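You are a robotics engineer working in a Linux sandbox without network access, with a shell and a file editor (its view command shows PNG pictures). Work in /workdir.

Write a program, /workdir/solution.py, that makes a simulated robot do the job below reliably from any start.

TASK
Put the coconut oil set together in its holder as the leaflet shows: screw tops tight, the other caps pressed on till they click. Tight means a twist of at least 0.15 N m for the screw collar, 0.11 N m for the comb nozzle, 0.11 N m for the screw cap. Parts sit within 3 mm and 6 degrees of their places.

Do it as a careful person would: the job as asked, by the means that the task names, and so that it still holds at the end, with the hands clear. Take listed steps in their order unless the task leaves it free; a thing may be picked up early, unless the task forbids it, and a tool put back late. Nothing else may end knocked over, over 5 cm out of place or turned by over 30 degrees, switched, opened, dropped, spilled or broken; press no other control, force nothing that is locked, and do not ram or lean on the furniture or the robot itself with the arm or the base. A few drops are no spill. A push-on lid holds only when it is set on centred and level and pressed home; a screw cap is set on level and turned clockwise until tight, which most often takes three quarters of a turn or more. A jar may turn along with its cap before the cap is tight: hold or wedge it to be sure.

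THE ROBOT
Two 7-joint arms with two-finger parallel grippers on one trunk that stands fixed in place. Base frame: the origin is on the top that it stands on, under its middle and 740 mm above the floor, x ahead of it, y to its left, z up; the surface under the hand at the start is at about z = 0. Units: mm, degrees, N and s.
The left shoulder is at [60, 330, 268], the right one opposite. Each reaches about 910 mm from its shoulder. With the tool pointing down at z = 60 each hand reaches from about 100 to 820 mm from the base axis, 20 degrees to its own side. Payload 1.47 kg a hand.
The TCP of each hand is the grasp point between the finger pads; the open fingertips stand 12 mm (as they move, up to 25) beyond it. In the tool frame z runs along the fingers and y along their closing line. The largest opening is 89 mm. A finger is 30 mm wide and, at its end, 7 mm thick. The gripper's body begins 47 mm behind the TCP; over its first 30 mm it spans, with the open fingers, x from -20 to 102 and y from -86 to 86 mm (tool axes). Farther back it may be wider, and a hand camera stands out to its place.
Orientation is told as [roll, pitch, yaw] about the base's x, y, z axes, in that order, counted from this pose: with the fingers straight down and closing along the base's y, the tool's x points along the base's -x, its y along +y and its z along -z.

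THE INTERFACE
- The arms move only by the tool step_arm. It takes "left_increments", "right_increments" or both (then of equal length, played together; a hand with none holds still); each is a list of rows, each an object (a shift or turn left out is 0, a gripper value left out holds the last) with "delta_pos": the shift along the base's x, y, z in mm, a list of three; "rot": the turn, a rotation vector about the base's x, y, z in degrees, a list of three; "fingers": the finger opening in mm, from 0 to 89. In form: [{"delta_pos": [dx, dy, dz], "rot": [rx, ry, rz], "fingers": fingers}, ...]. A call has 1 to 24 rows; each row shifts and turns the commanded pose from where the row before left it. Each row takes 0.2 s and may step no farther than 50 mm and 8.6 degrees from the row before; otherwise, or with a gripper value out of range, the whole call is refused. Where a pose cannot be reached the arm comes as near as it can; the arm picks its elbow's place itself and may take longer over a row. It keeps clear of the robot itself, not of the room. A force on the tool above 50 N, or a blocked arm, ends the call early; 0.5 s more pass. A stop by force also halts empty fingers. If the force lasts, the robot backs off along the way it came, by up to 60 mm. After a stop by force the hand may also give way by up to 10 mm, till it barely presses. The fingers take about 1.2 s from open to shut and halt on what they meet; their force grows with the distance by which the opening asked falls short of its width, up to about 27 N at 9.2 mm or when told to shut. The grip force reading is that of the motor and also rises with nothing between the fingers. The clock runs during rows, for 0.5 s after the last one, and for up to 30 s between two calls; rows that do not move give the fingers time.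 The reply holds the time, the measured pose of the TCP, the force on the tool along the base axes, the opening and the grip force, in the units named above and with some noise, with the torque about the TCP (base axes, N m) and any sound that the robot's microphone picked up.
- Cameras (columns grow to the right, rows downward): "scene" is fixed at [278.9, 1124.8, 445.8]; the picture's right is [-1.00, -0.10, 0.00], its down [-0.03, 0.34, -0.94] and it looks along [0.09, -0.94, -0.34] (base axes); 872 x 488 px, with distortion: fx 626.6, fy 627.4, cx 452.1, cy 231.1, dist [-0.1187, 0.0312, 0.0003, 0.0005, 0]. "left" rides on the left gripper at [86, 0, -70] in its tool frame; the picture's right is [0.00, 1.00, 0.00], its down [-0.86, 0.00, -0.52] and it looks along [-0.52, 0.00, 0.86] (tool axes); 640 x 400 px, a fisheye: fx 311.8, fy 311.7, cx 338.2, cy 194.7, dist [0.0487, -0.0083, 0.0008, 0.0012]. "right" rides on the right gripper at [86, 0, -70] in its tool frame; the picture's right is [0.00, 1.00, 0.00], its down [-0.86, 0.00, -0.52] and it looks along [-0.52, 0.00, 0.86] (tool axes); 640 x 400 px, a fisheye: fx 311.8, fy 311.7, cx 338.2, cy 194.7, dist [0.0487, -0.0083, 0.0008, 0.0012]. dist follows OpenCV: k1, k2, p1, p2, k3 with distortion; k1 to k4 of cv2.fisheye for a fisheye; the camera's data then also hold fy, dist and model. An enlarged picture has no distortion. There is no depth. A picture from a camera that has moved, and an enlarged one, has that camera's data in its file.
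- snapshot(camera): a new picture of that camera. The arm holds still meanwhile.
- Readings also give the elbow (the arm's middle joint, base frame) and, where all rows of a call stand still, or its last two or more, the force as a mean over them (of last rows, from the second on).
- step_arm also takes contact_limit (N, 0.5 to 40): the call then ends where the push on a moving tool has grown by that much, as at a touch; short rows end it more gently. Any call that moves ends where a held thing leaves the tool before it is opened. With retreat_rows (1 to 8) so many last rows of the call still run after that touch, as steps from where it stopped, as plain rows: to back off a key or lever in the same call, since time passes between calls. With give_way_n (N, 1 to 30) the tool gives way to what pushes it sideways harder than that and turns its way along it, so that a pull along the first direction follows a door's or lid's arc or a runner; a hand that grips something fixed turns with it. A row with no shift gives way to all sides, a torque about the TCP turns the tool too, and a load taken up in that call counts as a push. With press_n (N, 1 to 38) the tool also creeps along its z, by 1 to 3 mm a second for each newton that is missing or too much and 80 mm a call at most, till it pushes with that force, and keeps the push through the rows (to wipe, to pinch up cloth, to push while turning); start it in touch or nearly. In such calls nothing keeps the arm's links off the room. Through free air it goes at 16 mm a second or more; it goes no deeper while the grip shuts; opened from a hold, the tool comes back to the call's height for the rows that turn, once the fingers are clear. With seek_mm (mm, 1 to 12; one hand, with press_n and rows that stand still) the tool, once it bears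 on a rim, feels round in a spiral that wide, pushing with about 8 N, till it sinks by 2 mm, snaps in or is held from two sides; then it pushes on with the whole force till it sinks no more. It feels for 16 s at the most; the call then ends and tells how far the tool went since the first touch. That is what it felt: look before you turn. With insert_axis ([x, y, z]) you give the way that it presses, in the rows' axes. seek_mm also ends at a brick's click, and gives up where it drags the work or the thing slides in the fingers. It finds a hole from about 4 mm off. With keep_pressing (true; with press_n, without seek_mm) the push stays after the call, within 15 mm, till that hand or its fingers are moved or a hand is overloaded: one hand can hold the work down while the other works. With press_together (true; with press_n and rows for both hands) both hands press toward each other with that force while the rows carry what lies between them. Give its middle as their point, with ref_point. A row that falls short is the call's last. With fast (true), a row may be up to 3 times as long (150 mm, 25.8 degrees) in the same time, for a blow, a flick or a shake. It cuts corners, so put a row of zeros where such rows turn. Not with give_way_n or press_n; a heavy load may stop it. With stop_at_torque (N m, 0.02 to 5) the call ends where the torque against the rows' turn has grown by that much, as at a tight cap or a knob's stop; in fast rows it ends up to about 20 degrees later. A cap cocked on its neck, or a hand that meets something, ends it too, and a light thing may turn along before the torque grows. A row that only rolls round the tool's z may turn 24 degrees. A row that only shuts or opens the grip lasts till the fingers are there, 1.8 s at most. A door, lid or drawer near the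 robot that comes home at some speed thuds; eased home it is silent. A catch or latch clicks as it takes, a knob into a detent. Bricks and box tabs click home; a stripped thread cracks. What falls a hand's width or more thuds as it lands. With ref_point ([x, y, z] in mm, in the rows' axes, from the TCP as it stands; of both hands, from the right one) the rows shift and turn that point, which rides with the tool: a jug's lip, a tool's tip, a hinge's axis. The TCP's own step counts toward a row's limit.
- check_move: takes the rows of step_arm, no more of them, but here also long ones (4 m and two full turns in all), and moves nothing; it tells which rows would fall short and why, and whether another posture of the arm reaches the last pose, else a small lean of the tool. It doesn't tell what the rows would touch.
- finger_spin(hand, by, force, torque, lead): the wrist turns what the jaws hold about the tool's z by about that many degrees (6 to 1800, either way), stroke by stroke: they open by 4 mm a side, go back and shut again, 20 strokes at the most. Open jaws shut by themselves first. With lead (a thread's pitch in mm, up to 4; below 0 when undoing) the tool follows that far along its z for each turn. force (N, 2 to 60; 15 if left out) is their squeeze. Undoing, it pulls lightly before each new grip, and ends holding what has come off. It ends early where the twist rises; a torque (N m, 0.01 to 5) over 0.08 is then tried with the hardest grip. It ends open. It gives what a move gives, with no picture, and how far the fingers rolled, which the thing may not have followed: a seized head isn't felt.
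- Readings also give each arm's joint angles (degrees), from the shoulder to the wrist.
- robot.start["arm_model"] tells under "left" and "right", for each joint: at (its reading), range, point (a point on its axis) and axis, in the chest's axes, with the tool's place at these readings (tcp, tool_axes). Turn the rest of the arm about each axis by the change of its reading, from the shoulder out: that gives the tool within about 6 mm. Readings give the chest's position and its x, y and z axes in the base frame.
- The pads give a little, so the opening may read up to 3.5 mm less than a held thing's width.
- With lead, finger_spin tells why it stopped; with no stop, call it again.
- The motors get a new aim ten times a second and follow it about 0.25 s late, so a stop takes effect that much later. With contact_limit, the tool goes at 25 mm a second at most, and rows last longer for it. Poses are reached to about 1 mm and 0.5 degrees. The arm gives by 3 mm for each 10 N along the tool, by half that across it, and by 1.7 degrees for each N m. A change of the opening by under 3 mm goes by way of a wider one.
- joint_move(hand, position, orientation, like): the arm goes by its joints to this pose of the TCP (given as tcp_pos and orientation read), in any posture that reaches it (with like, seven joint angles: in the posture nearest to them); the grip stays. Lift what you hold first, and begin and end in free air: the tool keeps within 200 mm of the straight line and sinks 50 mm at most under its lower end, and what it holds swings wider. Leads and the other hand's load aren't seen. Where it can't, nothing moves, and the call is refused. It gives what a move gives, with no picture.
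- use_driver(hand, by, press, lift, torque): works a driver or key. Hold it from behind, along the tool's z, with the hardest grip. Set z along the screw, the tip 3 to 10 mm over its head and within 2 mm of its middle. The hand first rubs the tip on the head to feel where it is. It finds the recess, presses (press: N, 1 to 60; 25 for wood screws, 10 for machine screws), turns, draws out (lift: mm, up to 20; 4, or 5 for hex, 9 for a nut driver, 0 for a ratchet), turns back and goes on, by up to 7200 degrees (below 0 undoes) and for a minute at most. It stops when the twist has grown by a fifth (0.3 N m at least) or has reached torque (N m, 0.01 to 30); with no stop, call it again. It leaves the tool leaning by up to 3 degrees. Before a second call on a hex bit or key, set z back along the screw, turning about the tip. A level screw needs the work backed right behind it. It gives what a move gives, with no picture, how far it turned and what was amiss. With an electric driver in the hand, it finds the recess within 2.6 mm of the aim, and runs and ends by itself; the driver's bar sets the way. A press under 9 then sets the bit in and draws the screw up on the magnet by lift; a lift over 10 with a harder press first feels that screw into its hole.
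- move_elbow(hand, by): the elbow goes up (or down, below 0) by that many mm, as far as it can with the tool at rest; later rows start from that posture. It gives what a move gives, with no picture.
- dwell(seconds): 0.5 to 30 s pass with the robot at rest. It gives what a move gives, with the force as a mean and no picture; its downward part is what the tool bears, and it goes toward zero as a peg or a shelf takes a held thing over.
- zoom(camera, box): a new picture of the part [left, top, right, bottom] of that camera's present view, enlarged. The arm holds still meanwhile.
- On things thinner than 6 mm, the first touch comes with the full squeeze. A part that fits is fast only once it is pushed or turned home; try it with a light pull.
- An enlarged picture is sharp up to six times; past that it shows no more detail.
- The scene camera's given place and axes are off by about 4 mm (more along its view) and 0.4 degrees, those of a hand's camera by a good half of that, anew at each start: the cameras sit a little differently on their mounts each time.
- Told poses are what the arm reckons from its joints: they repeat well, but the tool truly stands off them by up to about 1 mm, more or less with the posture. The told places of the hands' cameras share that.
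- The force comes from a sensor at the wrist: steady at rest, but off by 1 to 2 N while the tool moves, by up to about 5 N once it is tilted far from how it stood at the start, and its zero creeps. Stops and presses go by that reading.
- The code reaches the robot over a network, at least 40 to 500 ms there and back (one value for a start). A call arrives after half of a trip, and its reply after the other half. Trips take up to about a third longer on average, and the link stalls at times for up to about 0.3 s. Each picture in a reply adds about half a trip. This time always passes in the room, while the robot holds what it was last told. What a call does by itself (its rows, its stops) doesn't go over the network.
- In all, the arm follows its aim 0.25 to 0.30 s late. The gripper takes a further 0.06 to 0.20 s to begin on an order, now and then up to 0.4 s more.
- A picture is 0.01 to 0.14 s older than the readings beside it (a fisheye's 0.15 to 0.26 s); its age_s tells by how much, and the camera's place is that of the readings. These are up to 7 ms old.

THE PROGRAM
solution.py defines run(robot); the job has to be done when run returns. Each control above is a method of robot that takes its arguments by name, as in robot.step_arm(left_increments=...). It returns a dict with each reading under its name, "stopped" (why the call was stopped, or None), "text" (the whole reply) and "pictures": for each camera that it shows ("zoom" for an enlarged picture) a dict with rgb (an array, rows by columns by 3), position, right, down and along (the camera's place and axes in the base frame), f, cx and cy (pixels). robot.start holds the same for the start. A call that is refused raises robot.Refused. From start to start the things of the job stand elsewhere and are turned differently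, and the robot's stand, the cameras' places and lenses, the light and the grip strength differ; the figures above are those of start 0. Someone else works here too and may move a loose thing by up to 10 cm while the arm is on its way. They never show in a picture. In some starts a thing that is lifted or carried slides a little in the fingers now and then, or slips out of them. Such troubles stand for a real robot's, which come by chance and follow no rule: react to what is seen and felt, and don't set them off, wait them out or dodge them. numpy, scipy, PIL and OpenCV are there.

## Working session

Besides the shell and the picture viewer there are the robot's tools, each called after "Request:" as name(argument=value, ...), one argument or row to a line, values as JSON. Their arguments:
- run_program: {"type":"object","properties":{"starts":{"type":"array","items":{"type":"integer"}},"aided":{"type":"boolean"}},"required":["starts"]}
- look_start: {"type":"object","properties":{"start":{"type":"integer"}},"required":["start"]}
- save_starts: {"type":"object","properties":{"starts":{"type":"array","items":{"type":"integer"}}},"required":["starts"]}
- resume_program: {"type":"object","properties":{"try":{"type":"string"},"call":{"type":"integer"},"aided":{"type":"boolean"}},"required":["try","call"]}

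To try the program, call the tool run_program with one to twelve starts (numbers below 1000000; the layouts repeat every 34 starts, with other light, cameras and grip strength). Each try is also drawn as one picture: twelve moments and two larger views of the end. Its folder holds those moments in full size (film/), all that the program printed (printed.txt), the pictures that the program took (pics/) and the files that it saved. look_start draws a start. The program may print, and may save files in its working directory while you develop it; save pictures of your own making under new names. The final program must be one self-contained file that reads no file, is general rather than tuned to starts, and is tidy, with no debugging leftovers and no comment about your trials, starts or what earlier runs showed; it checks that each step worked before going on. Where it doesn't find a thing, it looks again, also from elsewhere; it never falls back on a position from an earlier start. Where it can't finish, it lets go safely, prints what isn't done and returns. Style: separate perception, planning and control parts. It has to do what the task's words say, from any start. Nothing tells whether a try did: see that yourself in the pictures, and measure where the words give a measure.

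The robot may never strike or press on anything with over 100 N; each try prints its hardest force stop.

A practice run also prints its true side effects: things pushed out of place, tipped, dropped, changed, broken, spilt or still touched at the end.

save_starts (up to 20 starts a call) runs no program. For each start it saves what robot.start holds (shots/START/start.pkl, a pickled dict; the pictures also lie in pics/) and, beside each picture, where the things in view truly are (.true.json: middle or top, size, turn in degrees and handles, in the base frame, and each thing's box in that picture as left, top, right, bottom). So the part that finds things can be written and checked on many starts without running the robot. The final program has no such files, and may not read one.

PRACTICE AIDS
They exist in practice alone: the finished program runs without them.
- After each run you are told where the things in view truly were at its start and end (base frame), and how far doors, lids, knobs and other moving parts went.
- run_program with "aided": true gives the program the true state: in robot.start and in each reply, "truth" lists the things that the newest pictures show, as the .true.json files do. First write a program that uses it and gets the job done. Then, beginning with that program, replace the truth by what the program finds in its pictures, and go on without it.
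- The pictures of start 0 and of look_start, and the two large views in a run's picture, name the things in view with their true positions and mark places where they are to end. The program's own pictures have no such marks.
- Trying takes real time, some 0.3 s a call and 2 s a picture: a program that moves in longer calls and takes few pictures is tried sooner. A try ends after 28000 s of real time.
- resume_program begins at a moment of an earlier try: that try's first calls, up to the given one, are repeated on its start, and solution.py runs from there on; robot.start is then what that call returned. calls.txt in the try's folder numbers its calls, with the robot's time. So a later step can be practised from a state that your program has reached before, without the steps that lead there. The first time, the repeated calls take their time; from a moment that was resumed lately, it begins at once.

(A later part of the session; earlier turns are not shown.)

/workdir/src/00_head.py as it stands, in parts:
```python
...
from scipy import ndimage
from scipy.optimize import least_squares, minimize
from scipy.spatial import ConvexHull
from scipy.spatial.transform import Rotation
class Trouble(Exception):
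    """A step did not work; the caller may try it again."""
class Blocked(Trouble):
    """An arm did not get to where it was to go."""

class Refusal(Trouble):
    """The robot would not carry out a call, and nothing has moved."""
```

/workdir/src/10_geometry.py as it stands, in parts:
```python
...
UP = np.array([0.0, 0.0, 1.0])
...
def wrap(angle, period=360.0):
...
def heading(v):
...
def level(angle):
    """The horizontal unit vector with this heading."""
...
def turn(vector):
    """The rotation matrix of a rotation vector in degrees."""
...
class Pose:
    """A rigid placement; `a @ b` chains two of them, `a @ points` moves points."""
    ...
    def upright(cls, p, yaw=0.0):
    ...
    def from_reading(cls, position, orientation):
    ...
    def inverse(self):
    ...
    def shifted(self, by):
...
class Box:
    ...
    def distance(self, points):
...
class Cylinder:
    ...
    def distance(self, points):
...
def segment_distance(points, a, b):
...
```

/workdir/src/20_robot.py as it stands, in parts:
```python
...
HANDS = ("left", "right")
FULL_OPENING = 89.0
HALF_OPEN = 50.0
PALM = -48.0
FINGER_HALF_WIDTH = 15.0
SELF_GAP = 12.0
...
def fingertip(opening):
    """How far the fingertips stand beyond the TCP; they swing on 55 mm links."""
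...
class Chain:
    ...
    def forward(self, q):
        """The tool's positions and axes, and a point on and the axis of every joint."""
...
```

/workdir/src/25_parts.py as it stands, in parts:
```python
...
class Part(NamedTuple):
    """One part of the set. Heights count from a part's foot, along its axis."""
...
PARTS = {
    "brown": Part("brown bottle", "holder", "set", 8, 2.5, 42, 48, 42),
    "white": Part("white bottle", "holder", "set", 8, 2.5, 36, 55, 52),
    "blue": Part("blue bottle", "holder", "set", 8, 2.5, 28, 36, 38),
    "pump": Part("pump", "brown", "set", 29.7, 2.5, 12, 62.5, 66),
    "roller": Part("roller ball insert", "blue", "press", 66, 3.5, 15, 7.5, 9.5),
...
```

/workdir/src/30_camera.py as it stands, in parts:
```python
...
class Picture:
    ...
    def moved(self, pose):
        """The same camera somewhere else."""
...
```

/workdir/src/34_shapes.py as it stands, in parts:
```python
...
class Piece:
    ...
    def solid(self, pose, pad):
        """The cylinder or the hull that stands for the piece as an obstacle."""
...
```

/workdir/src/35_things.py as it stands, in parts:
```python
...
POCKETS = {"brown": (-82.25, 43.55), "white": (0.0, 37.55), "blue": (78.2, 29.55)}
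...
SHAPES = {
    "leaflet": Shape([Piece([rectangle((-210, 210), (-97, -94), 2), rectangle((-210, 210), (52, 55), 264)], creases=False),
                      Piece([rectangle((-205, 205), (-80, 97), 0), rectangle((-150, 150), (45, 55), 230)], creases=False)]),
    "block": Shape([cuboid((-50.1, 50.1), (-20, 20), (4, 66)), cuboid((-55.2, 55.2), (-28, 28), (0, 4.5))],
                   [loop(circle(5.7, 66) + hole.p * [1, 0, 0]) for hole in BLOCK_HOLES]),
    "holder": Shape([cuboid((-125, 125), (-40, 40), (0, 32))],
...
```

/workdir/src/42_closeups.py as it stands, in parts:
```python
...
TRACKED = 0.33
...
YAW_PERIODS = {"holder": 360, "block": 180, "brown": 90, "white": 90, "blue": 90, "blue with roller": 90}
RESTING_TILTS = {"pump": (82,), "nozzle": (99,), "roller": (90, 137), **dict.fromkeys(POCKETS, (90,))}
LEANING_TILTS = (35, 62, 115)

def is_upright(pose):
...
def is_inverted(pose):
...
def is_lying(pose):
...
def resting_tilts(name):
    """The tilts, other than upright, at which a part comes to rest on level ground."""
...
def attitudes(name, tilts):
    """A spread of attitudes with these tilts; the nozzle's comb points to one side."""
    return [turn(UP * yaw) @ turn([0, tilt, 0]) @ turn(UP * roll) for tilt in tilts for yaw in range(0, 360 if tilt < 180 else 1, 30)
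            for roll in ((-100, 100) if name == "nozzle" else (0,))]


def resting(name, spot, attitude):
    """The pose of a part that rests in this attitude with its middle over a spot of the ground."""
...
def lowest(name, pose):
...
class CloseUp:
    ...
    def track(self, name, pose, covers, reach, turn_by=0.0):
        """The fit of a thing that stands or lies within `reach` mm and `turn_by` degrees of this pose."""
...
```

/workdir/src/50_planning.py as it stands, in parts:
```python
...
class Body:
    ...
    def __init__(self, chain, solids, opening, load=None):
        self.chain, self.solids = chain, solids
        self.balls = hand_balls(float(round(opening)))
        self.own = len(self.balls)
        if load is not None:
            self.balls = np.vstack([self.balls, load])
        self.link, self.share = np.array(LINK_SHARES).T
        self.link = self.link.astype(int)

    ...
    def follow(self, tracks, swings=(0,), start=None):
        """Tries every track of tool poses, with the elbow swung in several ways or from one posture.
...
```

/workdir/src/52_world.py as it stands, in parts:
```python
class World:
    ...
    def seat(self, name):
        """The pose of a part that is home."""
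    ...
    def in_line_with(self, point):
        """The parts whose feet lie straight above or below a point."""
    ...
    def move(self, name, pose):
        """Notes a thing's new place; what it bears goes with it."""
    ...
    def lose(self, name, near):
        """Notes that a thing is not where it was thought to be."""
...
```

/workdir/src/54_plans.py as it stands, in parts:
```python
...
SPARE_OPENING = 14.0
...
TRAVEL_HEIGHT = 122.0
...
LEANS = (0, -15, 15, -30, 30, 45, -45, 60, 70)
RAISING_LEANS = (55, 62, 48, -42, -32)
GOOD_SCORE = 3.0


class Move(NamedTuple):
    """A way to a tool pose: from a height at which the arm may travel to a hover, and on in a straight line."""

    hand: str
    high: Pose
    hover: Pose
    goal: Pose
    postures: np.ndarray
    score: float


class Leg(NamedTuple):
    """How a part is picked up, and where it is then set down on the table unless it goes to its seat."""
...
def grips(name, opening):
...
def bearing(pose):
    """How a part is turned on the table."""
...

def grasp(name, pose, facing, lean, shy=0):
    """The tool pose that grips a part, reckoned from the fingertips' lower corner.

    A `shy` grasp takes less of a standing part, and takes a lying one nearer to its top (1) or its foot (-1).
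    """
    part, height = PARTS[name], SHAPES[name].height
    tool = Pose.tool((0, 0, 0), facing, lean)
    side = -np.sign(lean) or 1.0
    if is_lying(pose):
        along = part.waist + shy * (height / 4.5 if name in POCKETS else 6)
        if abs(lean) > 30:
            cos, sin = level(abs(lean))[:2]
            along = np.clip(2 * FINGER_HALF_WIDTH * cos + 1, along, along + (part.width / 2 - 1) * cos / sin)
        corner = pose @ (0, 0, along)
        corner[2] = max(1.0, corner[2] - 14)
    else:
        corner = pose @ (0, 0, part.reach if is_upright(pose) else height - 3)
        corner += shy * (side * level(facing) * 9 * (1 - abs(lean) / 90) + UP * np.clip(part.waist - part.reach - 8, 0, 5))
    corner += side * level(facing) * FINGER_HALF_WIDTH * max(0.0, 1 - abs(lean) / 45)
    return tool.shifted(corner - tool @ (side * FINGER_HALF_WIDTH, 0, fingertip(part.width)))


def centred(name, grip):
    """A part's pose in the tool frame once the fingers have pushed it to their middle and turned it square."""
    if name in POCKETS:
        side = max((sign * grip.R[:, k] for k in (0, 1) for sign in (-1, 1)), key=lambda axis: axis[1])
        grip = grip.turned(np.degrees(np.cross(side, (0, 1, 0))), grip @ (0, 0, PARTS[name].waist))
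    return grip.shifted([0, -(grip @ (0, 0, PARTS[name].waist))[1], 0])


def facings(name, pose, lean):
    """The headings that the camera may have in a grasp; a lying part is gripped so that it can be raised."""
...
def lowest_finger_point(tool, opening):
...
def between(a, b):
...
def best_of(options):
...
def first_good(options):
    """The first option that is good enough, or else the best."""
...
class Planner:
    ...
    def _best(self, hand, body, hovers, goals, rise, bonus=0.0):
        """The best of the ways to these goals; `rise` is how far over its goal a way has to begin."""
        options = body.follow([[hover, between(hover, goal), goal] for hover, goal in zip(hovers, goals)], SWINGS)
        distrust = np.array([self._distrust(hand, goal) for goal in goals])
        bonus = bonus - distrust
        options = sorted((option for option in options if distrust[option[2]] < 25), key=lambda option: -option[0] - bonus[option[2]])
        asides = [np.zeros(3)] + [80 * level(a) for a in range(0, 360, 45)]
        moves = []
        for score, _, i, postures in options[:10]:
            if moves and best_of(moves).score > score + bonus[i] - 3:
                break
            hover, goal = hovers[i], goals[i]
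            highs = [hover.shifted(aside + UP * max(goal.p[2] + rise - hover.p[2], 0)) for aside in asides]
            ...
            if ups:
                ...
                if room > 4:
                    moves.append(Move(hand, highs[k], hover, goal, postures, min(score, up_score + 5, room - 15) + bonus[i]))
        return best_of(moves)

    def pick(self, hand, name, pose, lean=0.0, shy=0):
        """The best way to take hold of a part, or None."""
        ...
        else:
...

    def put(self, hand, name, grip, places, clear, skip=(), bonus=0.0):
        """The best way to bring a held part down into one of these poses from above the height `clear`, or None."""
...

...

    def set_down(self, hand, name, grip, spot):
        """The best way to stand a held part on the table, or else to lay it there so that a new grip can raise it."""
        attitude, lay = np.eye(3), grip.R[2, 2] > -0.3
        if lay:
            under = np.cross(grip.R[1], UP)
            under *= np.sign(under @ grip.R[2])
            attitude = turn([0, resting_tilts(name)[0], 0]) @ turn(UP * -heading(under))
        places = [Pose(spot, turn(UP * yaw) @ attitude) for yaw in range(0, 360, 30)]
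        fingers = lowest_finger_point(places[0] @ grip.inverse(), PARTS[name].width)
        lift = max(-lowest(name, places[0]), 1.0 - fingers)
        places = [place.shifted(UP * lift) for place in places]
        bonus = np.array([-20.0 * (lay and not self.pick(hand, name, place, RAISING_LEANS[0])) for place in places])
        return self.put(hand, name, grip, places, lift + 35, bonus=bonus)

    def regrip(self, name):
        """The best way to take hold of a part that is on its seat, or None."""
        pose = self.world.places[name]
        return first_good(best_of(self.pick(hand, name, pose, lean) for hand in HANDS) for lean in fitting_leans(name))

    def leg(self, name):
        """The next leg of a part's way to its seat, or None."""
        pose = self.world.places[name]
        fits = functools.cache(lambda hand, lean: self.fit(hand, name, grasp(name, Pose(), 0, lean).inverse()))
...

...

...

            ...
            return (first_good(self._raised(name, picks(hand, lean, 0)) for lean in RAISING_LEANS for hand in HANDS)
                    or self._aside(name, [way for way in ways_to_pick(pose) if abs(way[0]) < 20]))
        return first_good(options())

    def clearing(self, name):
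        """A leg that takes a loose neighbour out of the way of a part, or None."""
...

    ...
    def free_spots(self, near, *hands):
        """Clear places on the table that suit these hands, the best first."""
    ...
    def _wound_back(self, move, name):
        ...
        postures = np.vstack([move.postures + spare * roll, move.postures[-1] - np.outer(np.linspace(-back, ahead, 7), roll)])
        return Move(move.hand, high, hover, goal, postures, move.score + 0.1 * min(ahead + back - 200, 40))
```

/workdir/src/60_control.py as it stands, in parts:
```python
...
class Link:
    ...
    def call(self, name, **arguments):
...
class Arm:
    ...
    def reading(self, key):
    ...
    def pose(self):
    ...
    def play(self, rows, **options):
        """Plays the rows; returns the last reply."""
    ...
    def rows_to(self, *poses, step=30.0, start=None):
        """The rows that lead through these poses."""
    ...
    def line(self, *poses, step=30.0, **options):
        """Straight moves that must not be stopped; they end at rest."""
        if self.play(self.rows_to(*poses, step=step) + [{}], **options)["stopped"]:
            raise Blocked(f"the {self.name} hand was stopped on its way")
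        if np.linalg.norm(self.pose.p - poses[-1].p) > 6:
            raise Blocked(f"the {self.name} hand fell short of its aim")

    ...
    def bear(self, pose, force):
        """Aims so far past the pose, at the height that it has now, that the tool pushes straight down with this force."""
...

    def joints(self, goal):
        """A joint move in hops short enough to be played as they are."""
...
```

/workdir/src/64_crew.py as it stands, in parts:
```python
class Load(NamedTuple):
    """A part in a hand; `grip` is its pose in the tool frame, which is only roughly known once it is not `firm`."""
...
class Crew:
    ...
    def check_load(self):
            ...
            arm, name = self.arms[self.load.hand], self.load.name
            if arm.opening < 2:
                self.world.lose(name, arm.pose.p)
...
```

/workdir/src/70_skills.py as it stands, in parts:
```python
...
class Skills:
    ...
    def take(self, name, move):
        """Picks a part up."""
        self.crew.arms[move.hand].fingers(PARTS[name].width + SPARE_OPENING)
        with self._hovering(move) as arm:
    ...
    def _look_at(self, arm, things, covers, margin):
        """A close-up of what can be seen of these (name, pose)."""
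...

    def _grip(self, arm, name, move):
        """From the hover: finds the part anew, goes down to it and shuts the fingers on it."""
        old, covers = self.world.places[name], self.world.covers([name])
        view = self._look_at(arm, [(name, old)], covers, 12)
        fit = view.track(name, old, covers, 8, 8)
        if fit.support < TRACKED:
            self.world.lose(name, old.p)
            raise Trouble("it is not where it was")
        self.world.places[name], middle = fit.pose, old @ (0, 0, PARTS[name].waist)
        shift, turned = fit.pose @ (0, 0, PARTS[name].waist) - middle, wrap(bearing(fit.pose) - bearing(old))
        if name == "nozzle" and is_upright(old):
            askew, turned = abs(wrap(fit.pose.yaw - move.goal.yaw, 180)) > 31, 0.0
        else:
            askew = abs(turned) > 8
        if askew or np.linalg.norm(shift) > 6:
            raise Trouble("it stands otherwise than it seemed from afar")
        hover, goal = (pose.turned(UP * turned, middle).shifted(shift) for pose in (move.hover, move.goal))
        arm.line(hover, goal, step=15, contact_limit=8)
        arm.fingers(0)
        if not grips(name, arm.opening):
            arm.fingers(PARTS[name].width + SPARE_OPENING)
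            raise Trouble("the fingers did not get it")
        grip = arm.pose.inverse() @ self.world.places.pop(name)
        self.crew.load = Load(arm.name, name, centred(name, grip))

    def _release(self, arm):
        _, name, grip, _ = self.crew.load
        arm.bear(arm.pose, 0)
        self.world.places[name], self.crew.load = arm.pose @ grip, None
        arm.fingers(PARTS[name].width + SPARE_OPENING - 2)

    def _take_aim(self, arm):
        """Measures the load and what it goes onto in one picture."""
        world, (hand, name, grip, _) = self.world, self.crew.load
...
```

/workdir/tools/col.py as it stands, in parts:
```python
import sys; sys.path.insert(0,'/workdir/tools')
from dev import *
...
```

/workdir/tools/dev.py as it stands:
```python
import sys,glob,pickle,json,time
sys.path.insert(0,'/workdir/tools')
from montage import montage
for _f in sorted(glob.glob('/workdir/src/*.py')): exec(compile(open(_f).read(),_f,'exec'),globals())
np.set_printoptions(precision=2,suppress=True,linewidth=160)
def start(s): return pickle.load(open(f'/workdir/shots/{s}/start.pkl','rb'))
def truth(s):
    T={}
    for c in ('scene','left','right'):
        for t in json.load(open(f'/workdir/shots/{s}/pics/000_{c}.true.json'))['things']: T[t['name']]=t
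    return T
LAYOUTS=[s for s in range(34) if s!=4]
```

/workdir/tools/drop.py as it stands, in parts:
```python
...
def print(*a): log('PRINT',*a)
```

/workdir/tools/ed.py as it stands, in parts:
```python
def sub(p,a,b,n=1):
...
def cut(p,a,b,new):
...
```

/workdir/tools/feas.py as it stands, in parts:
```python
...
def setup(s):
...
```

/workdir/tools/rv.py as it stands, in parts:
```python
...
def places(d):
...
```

```bash
cd /workdir && grep -ho "STOP .*" runs/02[4-9]*/log.txt runs/030*/log.txt | cut -c1-150 | sed 's/[0-9.-]\+/N/g' | sort | uniq -c | sort -rn | head -20; grep -h "left the\|leaves\|slip" runs/02[4-9]*/log.txt | cut -c1-230 | head -20
```

```text
    130 STOP stopped in row N (left hand): the force on the tool changed by as much as was asked; the commanded pose now lies on the row's line, as far along
    115 STOP stopped in row N (right hand): the force on the tool changed by as much as was asked; the commanded pose now lies on the row's line, as far alon
    109 STOP stopped in row N (left hand): the force on the tool changed by as much as was asked; the commanded pose now lies on the row's line, as far along 
     88 STOP stopped in row N (right hand): the force on the tool changed by as much as was asked; the commanded pose now lies on the row's line, as far along
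     35 STOP stopped in row N (left hand): the torque grew by the amount asked; the commanded pose is now the measured one
     30 STOP stopped in row N (right hand): the torque grew by the amount asked; the commanded pose is now the measured one
      7 STOP stopped (right hand): the held thing left the tool; the commanded pose is now the measured one
      5 STOP stopped in row N (left hand): it sank and bears again, or is held from two sides; the commanded pose is now the measured one
      4 STOP stopped in row N (right hand): it sank and bears again, or is held from two sides; the commanded pose is now the measured one
      3 STOP stopped in row N (right hand): the held thing left the tool; the commanded pose is now the measured one
      3 STOP stopped in row N (left hand): the held thing left the tool; the commanded pose is now the measured one
      1 STOP stopped in row N (left hand): the force on the tool passed its limit at N N (the readings are from after the stop); the commanded pose is now th
      1 STOP stopped (left hand): the held thing left the tool; the commanded pose is now the measured one
39 51s joint r joints<_reach<travel p[344.1 302.9 193.8] o[  -0.1   -0.3 -134.6] F[-0.1  0.3  0.1] Mz 0.01 w 0.0 dq 1 HEARD thud STOP stopped (right hand): the held thing left the tool; the commanded pose is now the measured one
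87 134s step_ l _hovering<__exit__<take p[417.4 431.3 186.3] o[ -0.3   0.2 152.8] F[-0.5  0.1  0.6] Mz 0.00 w 0.0 STOP stopped in row 6 (left hand): the held thing left the tool; the commanded pose is now the measured one
PRINT white bottle: it slipped out of the fingers
171 268s joint r joints<_reach<travel p[397.1 185.3 164.8] o[ -0.1  -0.1 -23.2] F[-0.6 -0.1  0.5] Mz 0.00 w 0.0 dq 36 HEARD thud STOP stopped (right hand): the held thing left the tool; the commanded pose is now the measured one
55 82s step_ r _hovering<__exit__<take p[ 317.1 -374.2  191.7] o[ -0.1   0.4 148.1] F[-0.3 -0.4  0.1] Mz 0.00 w 0.0 STOP stopped in row 6 (right hand): the held thing left the tool; the commanded pose is now the measured one
PRINT brown bottle: it slipped out of the fingers
85 130s step_ l _hovering<__exit__<take p[ 278.3 -200.6  192.2] o[  0.    0.1 124.4] F[ 0.4 -0.5  1.7] Mz 0.00 w 0.0 STOP stopped in row 6 (left hand): the held thing left the tool; the commanded pose is now the measured one
PRINT white bottle: it slipped out of the fingers
101 190s joint r joints<_reach<travel p[348.4 -68.1 341.7] o[   0.1    0.  -131.3] F[-0.3  0.1  0. ] Mz 0.00 w 0.0 dq 1 HEARD thud, thud STOP stopped (right hand): the held thing left the tool; the commanded pose is now the measur
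106 206s joint r joints<_reach<retire p[350.2 -69.5 342.3] o[   0.2    0.  -131.7] F[ 1.6 -1.   0.4] Mz -0.01 w 0.0 dq 10 STOP stopped (right hand): the held thing left the tool; the commanded pose is now the measured one
112 253s joint r joints<_reach<travel p[227.  223.4 225.6] o[  -0.3    0.2 -147.7] F[0.3 0.1 0.5] Mz -0.03 w 0.0 dq 40 HEARD thud STOP stopped (right hand): the held thing left the tool; the commanded pose is now the measured one
80 134s joint r joints<_reach<travel p[173.3 -42.6 197.6] o[  0.    0.1 -84.6] F[-0.1  0.2  0.4] Mz -0.01 w 0.0 dq 46 HEARD thud STOP stopped (right hand): the held thing left the tool; the commanded pose is now the measured one
PRINT comb nozzle: it slipped out of the fingers
```

```bash
cd /workdir && cp -r src /tmp/src_before_recovery && python3 - <<'EOF'
import sys
sys.path.insert(0,'/workdir/tools'); from ed import *
# ---- head
sub('src/00_head.py','from scipy.optimize import least_squares, minimize\n','')
sub('src/00_head.py','''class Refusal(Trouble):
    """The robot would not carry out a call, and nothing has moved."""
''','''class Refusal(Trouble):
    """The robot would not carry out a call, and nothing has moved."""


class DeadEnd(Trouble):
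    """There is nothing left to try."""
''')
# ---- control
cut('src/60_control.py','    def joints(self, goal):',None,'''    def joints(self, goal, halvings=4):
        """A joint move in hops short enough to be played as they are."""
        start = self.q
        p = self.chain.forward(np.linspace(start, goal, 9))[0]
        straight = segment_distance(p, p[0], p[-1]).max() < 110 and p[:, 2].min() > min(p[0, 2], p[-1, 2]) - 25
        if not halvings:
            return self._hop(goal)
        if straight:
            with contextlib.suppress(Refusal):
                return self._hop(goal)
        self.joints((start + goal) / 2, halvings - 1)
        return self.joints(goal, halvings - 1)

    def _hop(self, goal):
        position, orientation = self.chain.pose(goal).reading()
        reply = self.link.call("joint_move", hand=self.name, position=position, orientation=orientation,
                               like=np.asarray(goal).tolist())
        self.aim = self.pose if reply["stopped"] else Pose.from_reading(position, orientation)
        self._insist(reply)

    def _insist(self, reply):
        if "left the tool" in str(reply["stopped"]):
            raise Trouble("it slipped out of the fingers")
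        if reply["stopped"]:
            raise Blocked(f"the {self.name} arm was stopped on its way")
''')
sub('src/60_control.py','''        if self.play(self.rows_to(*poses, step=step) + [{}], **options)["stopped"]:
            raise Blocked(f"the {self.name} hand was stopped on its way")
''','''        self._insist(self.play(self.rows_to(*poses, step=step) + [{}], **options))
''')
EOF
cat tools/ed.py; grep -n "least_squares\|minimize" src/* tools/*.py | head; cat tools/inh.py | head -40
```

```text
def sub(p,a,b,n=1):
    p='/workdir/'+p; s=open(p).read(); assert a in s,(p,a); open(p,'w').write(s.replace(a,b) if n==0 else s.replace(a,b,n))
def cut(p,a,b,new):
    p='/workdir/'+p; s=open(p).read(); i=s.index(a); j=s.index(b,i+1) if b else len(s); open(p,'w').write(s[:i]+new+s[j:])
tools/cal2.py:20:    x=least_squares(F,x).x; sh=holder(np.r_[x[:6],125,40])
tools/cal3.py:32:    x=least_squares(F,x,max_nfev=8).x; print(x[:G])
tools/geo.py:60:        x=least_squares(F,x,max_nfev=6).x
tools/shp.py:2:from scipy.optimize import minimize
tools/shp.py:32:    r=minimize(lambda x:-sup(x).mean(),x0,method='Nelder-Mead',options=dict(initial_simplex=np.vstack([x0,x0+np.diag([-.2,-.2,-.4,.4])]),maxfev=70))
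from rv import *
def aims(runs):
    for run in runs:
        for k,d in enumerate(pics(run)):
            if d and '_take_aim' in d['tag'] and d['load']:
                if run[:3]<'027':
                    h=d['cam']; p,R=d['mounts'][h]; d['mounts'][h]=(p+[0,0,.7],R)
                yield run,k,d
def runs(*pre): return [os.path.basename(os.path.dirname(f)) for a in pre for f in sorted(glob.glob(f'/workdir/runs/{a}*/data.pkl'))]
if __name__=='__main__':
  out=[]
  for run,k,d in aims(runs(*sys.argv[1:])):
    v=closeup(d); P=places(d); n=d['load'][1]; T=tp(d,n); ax=v.axes
    a=v.in_hand(n,P[n]); b=v.fitter(n,[]).find(P[n],(4,0,4,0,0,0),.6,(4,1,4,0,0,n in POCKETS)); c=v.slid(n,P[n])
    f=lambda r:f"{r.support:.2f} d{((r.pose.p-P[n].p)@ax).round(1)} e{((r.pose.p-T.p)@ax).round(1)}"
    out.append(f"{n:6} {run[1:3]}/{run[9:]:2} {k:2} {f(a)} | {f(b)} | {c.support:.2f} t{c.pose.tilt:.1f}")
  print(*sorted(out),sep='\n')
```

```bash
cd /workdir && python3 - <<'EOF'
import sys
sys.path.insert(0,'/workdir/tools'); from ed import *
f='src/42_closeups.py'
sub(f,'''RESTING_TILTS = {"pump": (82,), "nozzle": (99,), "roller": (90, 137), **dict.fromkeys(POCKETS, (90,))}
''','''RESTING_TILTS = {"pump": (82,), "nozzle": (100, 96), "roller": (90, 131), **dict.fromkeys(POCKETS, (90,))}
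''')
sub(f,'''    """A spread of attitudes with these tilts; the nozzle's comb points to one side."""
    return [turn(UP * yaw) @ turn([0, tilt, 0]) @ turn(UP * roll) for tilt in tilts for yaw in range(0, 360 if tilt < 180 else 1, 30)
            for roll in ((-100, 100) if name == "nozzle" else (0,))]
''','''    """A spread of attitudes with these tilts; the nozzle's comb points to one side."""
    return [turn(UP * yaw) @ turn([0, tilt, 0]) @ turn(UP * roll)
            for tilt in tilts for yaw in range(0, 360 if tilt < 180 else 1, 30)
            for roll in ((-104, 104) if name == "nozzle" else (0,))]
''')
EOF
rm -f view/a.png; export OMP_NUM_THREADS=1; time V=1 python3 tools/fal.py nozzle,roller 024 027 029 030 | tail -50
```

```text
ok  29 27 49 nozzle 0.60/232 t96 e[-0.  0.  0.] z-13,32 4s
ok  29 27 50 nozzle 0.58/232 t96 e[-0.  0.  0.] z-13,32 4s
ok  30 23 53 roller 0.74/208 t90 e[ 0. -0.  0.] z0,15 1s
ok  30 23 68 nozzle 0.67/224 t100 e[ 1. -1.  1.] z-14,31 4s
ok  30 23 69 nozzle 0.66/224 t100 e[1. 1. 1.] z-14,31 3s
ok  30 26 51 roller 0.77/208 t131 e[-0. -0. -0.] z-6,23 1s
OFF 30 26 54 roller 0.65/218 t131 e[-1. -6. -0.] z-6,23 2s
ok  30 26 64 roller 0.77/197 t131 e[-0. -1. -0.] z-6,23 0s
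ok  30 26 66 roller 0.74/205 t131 e[-0. -1. -0.] z-6,23 0s
ok  30 26 77 roller 0.73/220 t131 e[-0.  0. -0.] z-6,23 0s
ok  30 26 79 roller 0.74/223 t131 e[-1. -1. -0.] z-6,23 0s
ok  30 26 90 roller 0.77/194 t131 e[ 1. -1. -0.] z-6,23 0s
ok  30 26 92 roller 0.66/218 t131 e[-2. -0. -0.] z-6,23 1s
ok  30 26 100 roller 0.69/221 t131 e[-2.  0. -0.] z-6,23 1s
ok  30 26 102 roller 0.80/198 t131 e[ 0. -2. -0.] z-6,23 1s
ok  30 26 114 roller 0.77/200 t131 e[-0. -0. -0.] z-6,23 0s
ok  30 26 116 roller 0.74/198 t131 e[ 0.  0. -0.] z-6,23 1s
ok  30 26 117 roller 0.75/166 t131 e[-0. -0. -0.] z-6,23 1s
ok  30 26 123 roller 0.79/200 t131 e[ 0.  0. -0.] z-6,23 0s
ok  30 26 125 roller 0.70/213 t131 e[ 0. -0. -0.] z-6,23 1s
ok  30 26 134 roller 0.73/224 t131 e[-1. -0. -0.] z-6,23 0s
ok  30 26 135 roller 0.73/196 t131 e[-1.  1. -0.] z-6,23 1s
ok  30 28 72 nozzle 0.63/224 t102 e[ 1. -0.  2.] z-14,31 4s
ok  30 28 73 nozzle 0.66/248 t100 e[ 1. -1. -0.] z-14,31 4s
ok  30 30 60 roller 0.76/200 t131 e[-1. -0. -0.] z-5,22 1s
ok  30 30 62 roller 0.70/204 t131 e[ 1. -0. -0.] z-5,22 1s
ok  30 30 72 roller 0.70/212 t131 e[ 2.  1. -0.] z-5,22 1s
ok  30 30 74 roller 0.69/196 t131 e[-2.  1. -0.] z-5,22 2s
ok  30 30 137 nozzle 0.67/256 t100 e[-0. -0. -0.] z-14,31 4s
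ok  30 30 138 nozzle 0.63/224 t100 e[-0.  0.  1.] z-14,31 4s
ok  30 31 59 nozzle 0.59/211 t49 e[ 0. -1.  1.] z-5,75 3s
NONE 30 31 61 nozzle 0.29/123 t100 e[ -2.  -9. -25.] z-5,75 3s
30 2
real	0m55.515s
user	0m54.471s
sys	0m0.928s
```

```bash
cd /workdir && python3 - <<'EOF'
import sys
sys.path.insert(0,'/workdir/tools'); from ed import *
sub('src/25_parts.py','Part("pump", "brown", "set", 29.7, 2.5, 12, 62.5, 66)','Part("pump", "brown", "set", 29.7, 2.5, 12, 62.5, 41)')
f='src/50_planning.py'
sub(f,'''        self.chain, self.solids = chain, solids
        self.balls''','''        self.chain, self.solids, self.opening = chain, solids, opening
        self.balls''')
f='src/54_plans.py'
sub(f,'''RAISING_LEANS = (55, 62, 48, -42, -32)
''','''RAISING_LEANS = (55, 62, 48, -42, -32)
RAISED_BY = {"pump": 72.0, "nozzle": 60.0}
''')
sub(f,'''    postures: np.ndarray
    score: float


class Leg''','''    opening: float
    postures: np.ndarray
    score: float


class Leg''')
cut(f,'def grasp(','def centred(','''def reaching(name, point, facing, lean):
    """The tool pose that has the fingertips round a point of a part, with their lower corner at its height."""
    tool, side = Pose.tool((0, 0, 0), facing, lean), -np.sign(lean) or 1.0
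    corner = point + side * level(facing) * FINGER_HALF_WIDTH * max(0.0, 1 - abs(lean) / 45)
    return tool.shifted(corner - tool @ (side * FINGER_HALF_WIDTH, 0, fingertip(PARTS[name].width)))


def under(name, pose, along):
    """How deep the fingertips go at a point of a lying part's axis."""
    x, y, z = pose @ (0, 0, along)
    return np.array([x, y, max(lowest(name, pose) + 1.2, z - 14)])


def grasp(name, pose, facing, lean, shy=0):
    """The tool pose that grips a part.

    A `shy` grasp takes less of a standing part, and takes a lying one nearer to its top (1) or its foot (-1).
    """
    part, height = PARTS[name], SHAPES[name].height
    if not is_lying(pose):
        back = (-np.sign(lean) or 1.0) * level(facing) * 9 * (1 - abs(lean) / 90)
        point = pose @ (0, 0, part.reach if is_upright(pose) else height - 3)
        return reaching(name, point + shy * (back + UP * np.clip(part.waist - part.reach - 8, 0, 5)), facing, lean)
    along = part.waist + shy * (height / 4.5 if name in POCKETS else 6)
    if abs(lean) > 30:
        cos, sin = level(abs(lean))[:2]
        along = RAISED_BY.get(name, np.clip(2 * FINGER_HALF_WIDTH * cos + 1, along, along + (part.width / 2 - 1) * cos / sin))
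    return reaching(name, under(name, pose, along), facing, lean)


def pinches(name, pose, lean, opening):
    """Grasps of a fallen part from all sides and off its middle too, each with what speaks for it."""
    edges = SHAPES[name].edges
    skin = pose @ np.linspace(edges[:, 0], edges[:, 1], 9).reshape(-1, 3)
    depth = under(name, pose, SHAPES[name].middle[2])[2]
    for askew in range(0, 360, 15):
        facing = bearing(pose) + askew
        x, y, _ = (skin @ turn(UP * facing)).T
        for off in np.linspace(-1, 1, 7):
            middle = np.interp(off, (-1, 1), (x.min() - 5, x.max() + 5))
            caught = y[np.abs(x - middle) < FINGER_HALF_WIDTH + 3]
            if np.ptp(caught) + 7 < opening:
                point = turn(UP * facing) @ (middle, (caught.min() + caught.max()) / 2, depth)
                yield reaching(name, point, facing, lean), -0.15 * abs(wrap(askew, 90)) - 4 * abs(off)


''')
sub(f,'''moves.append(Move(hand, highs[k], hover, goal, postures, min(score, up_score + 5, room - 15) + bonus[i]))''',
'''score = min(score, up_score + 5, room - 15) + bonus[i]
                    moves.append(Move(hand, highs[k], hover, goal, body.opening, postures, score))''')
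cut(f,'    def pick(self','    def put(self','''    def _taking(self, hand, name, pose, opening):
        return self.body(hand, opening, [name] + self.world.in_line_with(pose.p))

    def _take(self, hand, name, pose, goals, opening, bonus):
        """The best way to one of these grasps of a part, or None."""
        depth = (pose @ SHAPES[name].corners)[:, 2].max() + 20 - lowest_finger_point(goals[0], opening)
        if name == "pump" and is_upright(pose):
            hovers = [goal.shifted(UP * 66) for goal in goals]
        else:
            hovers = [goal.shifted(-goal.R[:, 2] * depth) for goal in goals]
        return self._best(hand, self._taking(hand, name, pose, opening), hovers, goals, TRAVEL_HEIGHT - lowest(name, pose), bonus)

    def pick(self, hand, name, pose, lean=0.0, shy=0):
        """The best way to take hold of a part, or None."""
        headings = facings(name, pose, lean)
        askew = np.abs(wrap(headings - pose.yaw, 180)) if name == "nozzle" and is_upright(pose) else 0
        return self._take(hand, name, pose, [grasp(name, pose, facing, lean, shy) for facing in headings],
                          PARTS[name].width + SPARE_OPENING, -0.1 * askew - 2 * abs(shy))

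    def can_follow(self, name, move):
        """Whether a hand that is at the hover of a pick can go on with this changed one."""
        body = self._taking(move.hand, name, self.world.places[name], move.opening)
        return bool(body.follow([[move.hover, between(move.hover, move.goal), move.goal]], start=move.postures[2]))

''')
sub(f,'''            under = np.cross(grip.R[1], UP)
            under *= np.sign(under @ grip.R[2])
            attitude = turn([0, resting_tilts(name)[0], 0]) @ turn(UP * -heading(under))
''','''            attitude = turn([0, resting_tilts(name)[0], 0]) @ turn(UP * -heading(grip.R[2]))
''')
sub(f,'''if abs(way[0]) < 20]))''','''if abs(way[0]) < 20 and way[1] < 1]))''')
sub(f,'''    def clearing(self, name):''','''    def snatch(self, name):
        """A leg that gets a fallen part out into the open by whatever of it the fingers can reach, or None."""
        pose = self.world.places[name]

        def options():
            for lean, spare in itertools.product(LEANS[:5], (1, 2, 3.3)):
                opening = PARTS[name].width + spare * SPARE_OPENING
                grasps = list(pinches(name, pose, lean, opening))
                if grasps and not is_upright(pose):
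                    goals, bonus = zip(*grasps)
                    yield best_of(self._take(hand, name, pose, goals, opening, np.array(bonus) + 8) for hand in HANDS)

        return self._into_the_open(name, first_good(options()))

    def clearing(self, name):''')
sub(f,'''        pose = self.world.places[name]
        pick = first_good(best_of(self.pick(hand, name, pose, *way) for hand in HANDS) for way in ways)
        return pick and Leg(name, pick, self.free_spots(pose.p, pick.hand)[0], pick.score)
''','''        pose = self.world.places[name]
        return self._into_the_open(name, first_good(best_of(self.pick(hand, name, pose, *way) for hand in HANDS) for way in ways))

    def _into_the_open(self, name, pick):
        return pick and Leg(name, pick, self.free_spots(pick.goal.p, pick.hand)[0], pick.score)
''')
sub(f,'''        return Move(move.hand, high, hover, goal, postures, move.score + 0.1 * min(ahead + back - 200, 40))''',
'''        return Move(move.hand, high, hover, goal, move.opening, postures, move.score + 0.1 * min(ahead + back - 200, 40))''')
EOF
cat > tools/lying.py <<'EOF'
"""offline: every part lying / inverted at random spots (rolled against things if NEAR) -> legs"""
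from feas import *
rng=np.random.default_rng(int(sys.argv[1])); NEAR=os.environ.get('NEAR')
for s in map(int,sys.argv[2:]):
    W,P=setup(s); out=[]; t0=time.time()
    for n in PARTS:
        if n not in W.places: W.places[n]=W.seat(n); continue
        a,b=W.places[n].p,W.seat(n).p
        sol=[pc.solid(p,0) for m,p in W.places.items() if m!=n for pc in SHAPES[m].pieces]
        for _ in range(3000):
            spot=a+(b-a)*rng.uniform()+np.r_[rng.normal(0,60 if NEAR else 30,2),0]; spot[2]=0
            att=attitudes(n,resting_tilts(n)); att+=[turn([0,180,0])]*3*(180 in resting_tilts(n))
            pose=resting(n,spot,turn(UP*rng.uniform(0,360))@att[rng.integers(len(att))])
            e=SHAPES[n].edges[::3]; pts=pose@np.linspace(e[:,0],e[:,1],5).reshape(-1,3)
            d=min(min(so.distance(pts).min() for so in sol),min(so.distance(pts).min()+5 for so in P.stand))
            if d>0 and (not NEAR or d<2): break
        W.places[n]=pose; o=n[:3]+('^' if is_inverted(pose) else '')+':'
        for k in range(7):
            L=P.leg(n)
            if not L: L=P.snatch(n); o+='S'*bool(L)
            L=L or P.clearing(n)
            if not L:
                pose=W.places[n]; mid=pose@SHAPES[n].middle
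                D={m:min(pc.solid(p,0).distance(mid) for pc in SHAPES[m].pieces) for m,p in W.places.items() if m!=n}; D['stand']=min(so.distance(mid) for so in P.stand)
                o+='FAIL['+','.join(f'{m[:4]}{D[m]:.0f}' for m in sorted(D,key=D.get)[:2])+']'; break
            o+=(L.name[:3] if L.name!=n else '')+f'{round(L.pick.goal.lean)}'
            if L.spot is None: break
            grip=L.pick.goal.inverse()@W.places[L.name]; m=first_good(P.set_down(L.pick.hand,L.name,grip,sp) for sp in [L.spot,*P.free_spots(L.pick.goal.p,L.pick.hand)[:5]])
            if not m: o+='NOPUT'; break
            q=m.goal@grip; h=lowest(L.name,q); o+=f'({h:.0f})>' if h>1.5 else '>'
            W.places[L.name]=q.shifted(-UP*h)
        else: o+='LOOP'
        out+=[o]*('FAIL' in o or 'LOOP' in o or 'NOPUT' in o or bool(os.environ.get('V'))); W.places[n]=W.seat(n)
    print(s,*out,f'{time.time()-t0:.0f}s',flush=True)
EOF
sed -i 's/^import sys,glob,pickle,json,time/import sys,glob,pickle,json,time,os/' tools/dev.py
export OMP_NUM_THREADS=1; (V=1 NEAR=1 python3 tools/lying.py 1 0 1 2 > /tmp/a.txt 2>&1 & V=1 NEAR=1 python3 tools/lying.py 2 3 5 6 > /tmp/b.txt 2>&1; wait; cat /tmp/a.txt /tmp/b.txt)
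```

```text
0 bro:0>55>0 whi:55>0 blu:0>55>0 pum:S0>-32 rol:S0>55(4)>0 cap:S0>55>0 col^:S-15NOPUT noz:0>48>0 tip:S15>55(5)>0 but:S15>55(4)>0 hoo^:S0NOPUT 28s
1 bro:0>55>0 whi:0>48>0 blu:48>0 pum:0>55 rol:S0>55(4)>0 cap:S0>55>0 col:-32>0 noz:0>55>0 tip:S0>55(5)>0 but:S0>55(4)>0 hoo:0>48>0 28s
2 bro:0>55>0 whi:0>48>0 blu:0>55>0 pum:-32 rol:S0(9)>55(4)>0 cap:S0>55>0 col^:-42(9)>55>0 noz:0>48>0 tip:FAIL[hold9,whit32] but:S0>55(4)>0 hoo^:S0NOPUT 38s
3 bro:55>0 whi:0>55>0 blu:48>0 pum:S0>-42 rol:S30>55(4)>0 cap:0>48>0 col:S0>55>0 noz:48>0 tip:S0>55(5)>0 but:S0>55(4)>0 hoo:-30>0 35s
5 bro:0>48>0 whi:0>55>0 blu:55>0 pum:0>0>48 rol:S0>55(4)>0 cap:S0>55>0 col^:-32(9)>55>0 noz:S0>-32>0 tip:S0>48(7)>0 but:S0>55(4)>0 hoo:S0>55>0 46s
6 bro:0>55>0 whi:0>48>0 blu:0>55>0 pum:S15>55 rol:S15>55(4)>0 cap:62>0 col:S-15>48>0 noz:S0(2)>55>0 tip:S0>55(5)>0 but:S0>48(6)>0 hoo:FAIL[hold18,leaf28] 32s
```

```bash
cd /workdir && python3 - <<'EOF'
import sys
sys.path.insert(0,'/workdir/tools'); from ed import *
f='src/54_plans.py'
cut(f,'    def set_down(self','    def regrip(self','''    def set_down(self, hand, name, grip, spot):
        """The best way to stand a held part on the table, or else to leave it there so that a new grip can raise it."""
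        tilt = 0 if grip.R[2, 2] < -0.3 else resting_tilts(name)[0] if grip.R[2, 2] < 0.8 else 180
        attitude = turn([0, tilt, 0]) @ turn(UP * -heading(grip.R[2]))
        places = [Pose(spot, turn(UP * yaw) @ attitude) for yaw in range(0, 360, 30)]
        fingers = lowest_finger_point(places[0] @ grip.inverse(), PARTS[name].width)
        lift = max(-lowest(name, places[0]), 1.0 - fingers)
        places = [place.shifted(UP * lift) for place in places]
        bonus = np.array([-20.0 * (is_lying(place) and not self.pick(hand, name, place, RAISING_LEANS[0])) for place in places])
        return self.put(hand, name, grip, places, lowest(name, places[0]) + 35, bonus=bonus)

''')
f='src/70_skills.py'
sub(f,'self.crew.arms[move.hand].fingers(PARTS[name].width + SPARE_OPENING)','self.crew.arms[move.hand].fingers(move.opening)',0)
sub(f,'''        pose = self.world.places[name]
        self.world.places[name] = Pose.upright(pose.p * [1, 1, 0], pose.yaw) if is_upright(pose) else pose
''','''        pose = self.world.places[name]
        pose = Pose.upright(pose.p, pose.yaw) if is_upright(pose) else pose
        self.world.places[name] = pose.shifted(-UP * lowest(name, pose))
''')
cut(f,'    def _grip(self','    def _release(','''    def _grip(self, arm, name, move):
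        """From the hover: goes down to a part and shuts the fingers on it."""
        aimed = self._aim_at(arm, name, move)
        arm.line(aimed.hover, aimed.goal, step=15, contact_limit=8)
        arm.fingers(0)
        pose = self.world.places.pop(name)
        if not (grips(name, arm.opening) if is_upright(pose) else arm.opening > EMPTY):
            arm.fingers(move.opening)
            self.world.lose(name, pose.p)
            raise Blocked("the fingers did not get it")
        self.crew.load = Load(arm.name, name, centred(name, arm.pose.inverse() @ pose))

    def _aim_at(self, arm, name, move):
        """Finds a part anew from the hover, and returns the move with the changes that this calls for."""
        old, covers = self.world.places[name], self.world.covers([name])
        reach = 18 if is_lying(old) else 8
        fit = self._look_at(arm, [(name, old)], covers, reach + 4).track(name, old, covers, reach, reach)
        if fit.support < TRACKED:
            self.world.lose(name, old.p)
            raise Trouble("it is not where it was")
        self.world.places[name], middle = fit.pose, old @ (0, 0, PARTS[name].waist)
        shift, turned = fit.pose @ (0, 0, PARTS[name].waist) - middle, wrap(bearing(fit.pose) - bearing(old))
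        if name == "nozzle" and is_upright(old):
            if abs(wrap(fit.pose.yaw - move.goal.yaw, 180)) > 31:
                raise Trouble("its comb is in the way of the fingers")
            turned = 0.0
        hover, goal = (pose.turned(UP * turned, middle).shifted(shift) for pose in (move.hover, move.goal))
        move = move._replace(hover=hover, goal=goal)
        if (np.linalg.norm(shift) > 4 or abs(turned) > 6) and not self.planner.can_follow(name, move):
            raise Trouble("it stands otherwise than it seemed from afar")
        return move

''')
sub(f,'''        _, name, grip, _ = self.crew.load
        arm.bear(arm.pose, 0)
        self.world.places[name], self.crew.load = arm.pose @ grip, None
        arm.fingers(PARTS[name].width + SPARE_OPENING - 2)
''','''        _, name, grip, _ = self.crew.load
        arm.bear(arm.pose, 0)
        self.world.places[name], self.crew.load = arm.pose @ grip, None
        arm.fingers(max(PARTS[name].width, arm.opening) + SPARE_OPENING - 2)
''')
sub('src/20_robot.py','HALF_OPEN = 50.0\n','HALF_OPEN = 50.0\nEMPTY = 2.0\n')
sub('src/64_crew.py','if arm.opening < 2:','if arm.opening < EMPTY:')
EOF
grep -n "bears .*tilt" runs/030_*/log.txt | grep True | grep -v "tilt 0 " | awk '{print $1,$3,$(NF-8),$(NF-7),$(NF-6)}' | head -5; for r in 23 24 26 28 29 30 31 32; do echo == $r; grep PRINT runs/030_start$r/log.txt | cut -c7-70 | uniq -c | head -24; done
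```

```text
runs/030_start23/log.txt:121: white tilt 90 at[458.2
runs/030_start23/log.txt:286: roller 0.75 tilt 90
runs/030_start23/log.txt:326: collar tilt 89 at[403.7
runs/030_start23/log.txt:413: nozzle tilt 99 at[424.7
runs/030_start23/log.txt:541: button tilt 91 at[470.2
== 23
      1 DROP brown [342.1 211.3 193.8]
      1 brown bottle: dropped
      1 DROP white [426.9 224.2 201.2]
      1 white bottle: dropped
      1 white bottle: the left hand was stopped on its way
      1 DROP roller [232.5 111.7 154.2]
      1 roller ball insert: dropped
      1 DROP button [433.2 272.9 158.4]
      1 roller ball insert: dropped
      7 roller ball insert: no arm can get at it
      1 DROP collar [417.3 323.3 150.4]
      1 screw collar: dropped
      1 screw collar: the left arm finds no way
      1 DROP nozzle [424.6 211.9 208. ]
      1 comb nozzle: dropped
      1 DROP tip [344.6 153.6 233.5]
      1 tip cap: dropped
      1 DROP hood [367.7 174.5 179.6]
      1 pump hood: dropped
== 24
      9 white bottle: it came down on a rim
      8 blue bottle: its place is not where it was
      1 DROP pump [ 373.9 -363.9  239.4]
      1 pump: dropped
      1 DROP button [ 407.1 -425.7  150.2]
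      1 pump: dropped
      7 pump: no arm can get at it
== 26
      1 DROP pump [ 533.1 -344.6  209.4]
      1 pump: dropped
      1 pump: it stands otherwise than it seemed from afar
      7 pump: the fingers did not get it
      1 DROP roller [ 651.2 -435.5  153.9]
      1 roller ball insert: dropped
      5 roller ball insert: the roller ball insert is not to be found
      1 roller ball insert: it is not where it was
      1 the right arm finds no way
      1 roller ball insert: the roller ball insert is not to be found
      1 roller ball insert: it is not where it was
== 28
      1 DROP white [ 368.1 -260.2  210.9]
      1 white bottle: dropped
      1 DROP pump [ 533.2 -349.2  209.3]
      1 pump: dropped
      4 the left arm finds no way
      1 the right arm finds no way
      1 the left arm finds no way
      1 pump: the pump is not to be found
      2 pump: the fingers did not get it
      1 pump: it stands otherwise than it seemed from afar
      3 pump: the fingers did not get it
      1 DROP nozzle [281.7 -33.7 150.5]
      1 comb nozzle: dropped
      1 comb nozzle: the fingers did not get it
== 29
      1 white bottle: it slipped out of the fingers
      1 DROP pump [368.  212.6 216.1]
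      1 pump: dropped
      8 pump: the fingers did not get it
      1 DROP tip [549.1 472.5 149.5]
      1 tip cap: dropped
      1 tip cap: the left arm was stopped on its way
      6 tip cap: the tip cap is not to be found
== 30
      1 the left arm finds no way
      1 DROP brown [303.9 309.1 194.6]
      1 brown bottle: dropped
      1 DROP pump [350.4 162.  214.7]
      1 pump: dropped
      8 pump: the fingers did not get it
      1 DROP roller [ 72.7 -72.6 159.1]
      1 roller ball insert: dropped
      1 roller ball insert: the roller ball insert is not to be found
      4 the left arm finds no way
      1 roller ball insert: the roller ball insert is not to be found
      1 the left arm finds no way
      1 roller ball insert: the roller ball insert is not to be found
      1 the left arm finds no way
      1 roller ball insert: the roller ball insert is not to be found
      2 the left arm finds no way
      1 roller ball insert: the roller ball insert is not to be found
      2 the left arm finds no way
      1 roller ball insert: the roller ball insert is not to be found
      1 the left arm finds no way
      1 roller ball insert: the roller ball insert is not to be found
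      1 the left arm finds no way
      1 roller ball insert: the roller ball insert is not to be found
      1 DROP nozzle [387.7 264.8 182.3]
== 31
      1 white bottle: it came down on a rim
      1 DROP pump [ 397.8 -194.6  226.3]
      1 pump: dropped
      1 pump: it is not where it was
      7 pump: no arm can get at it
      1 DROP cap [ 453.5 -345.2  158.4]
      1 screw cap: dropped
      1 screw cap: the right arm was stopped on its way
      7 screw cap: no arm can get at it
      1 DROP nozzle [377.6 -79.5 156.1]
      1 comb nozzle: dropped
      8 comb nozzle: the comb nozzle is not to be found
== 32
      1 DROP blue [ 78.1  80.  182.7]
      1 blue bottle: dropped
      1 blue bottle: it slipped out of the fingers
      1 pump: it slipped out of the fingers
      8 pump: the pump is not to be found
      1 DROP cap [294.3 -81.8 154.7]
      1 screw cap: dropped
      1 DROP button [ 367.3 -137.1  173.5]
      1 screw cap: dropped
      7 screw cap: no arm can get at it
      1 tip cap: the right hand was stopped on its way
```

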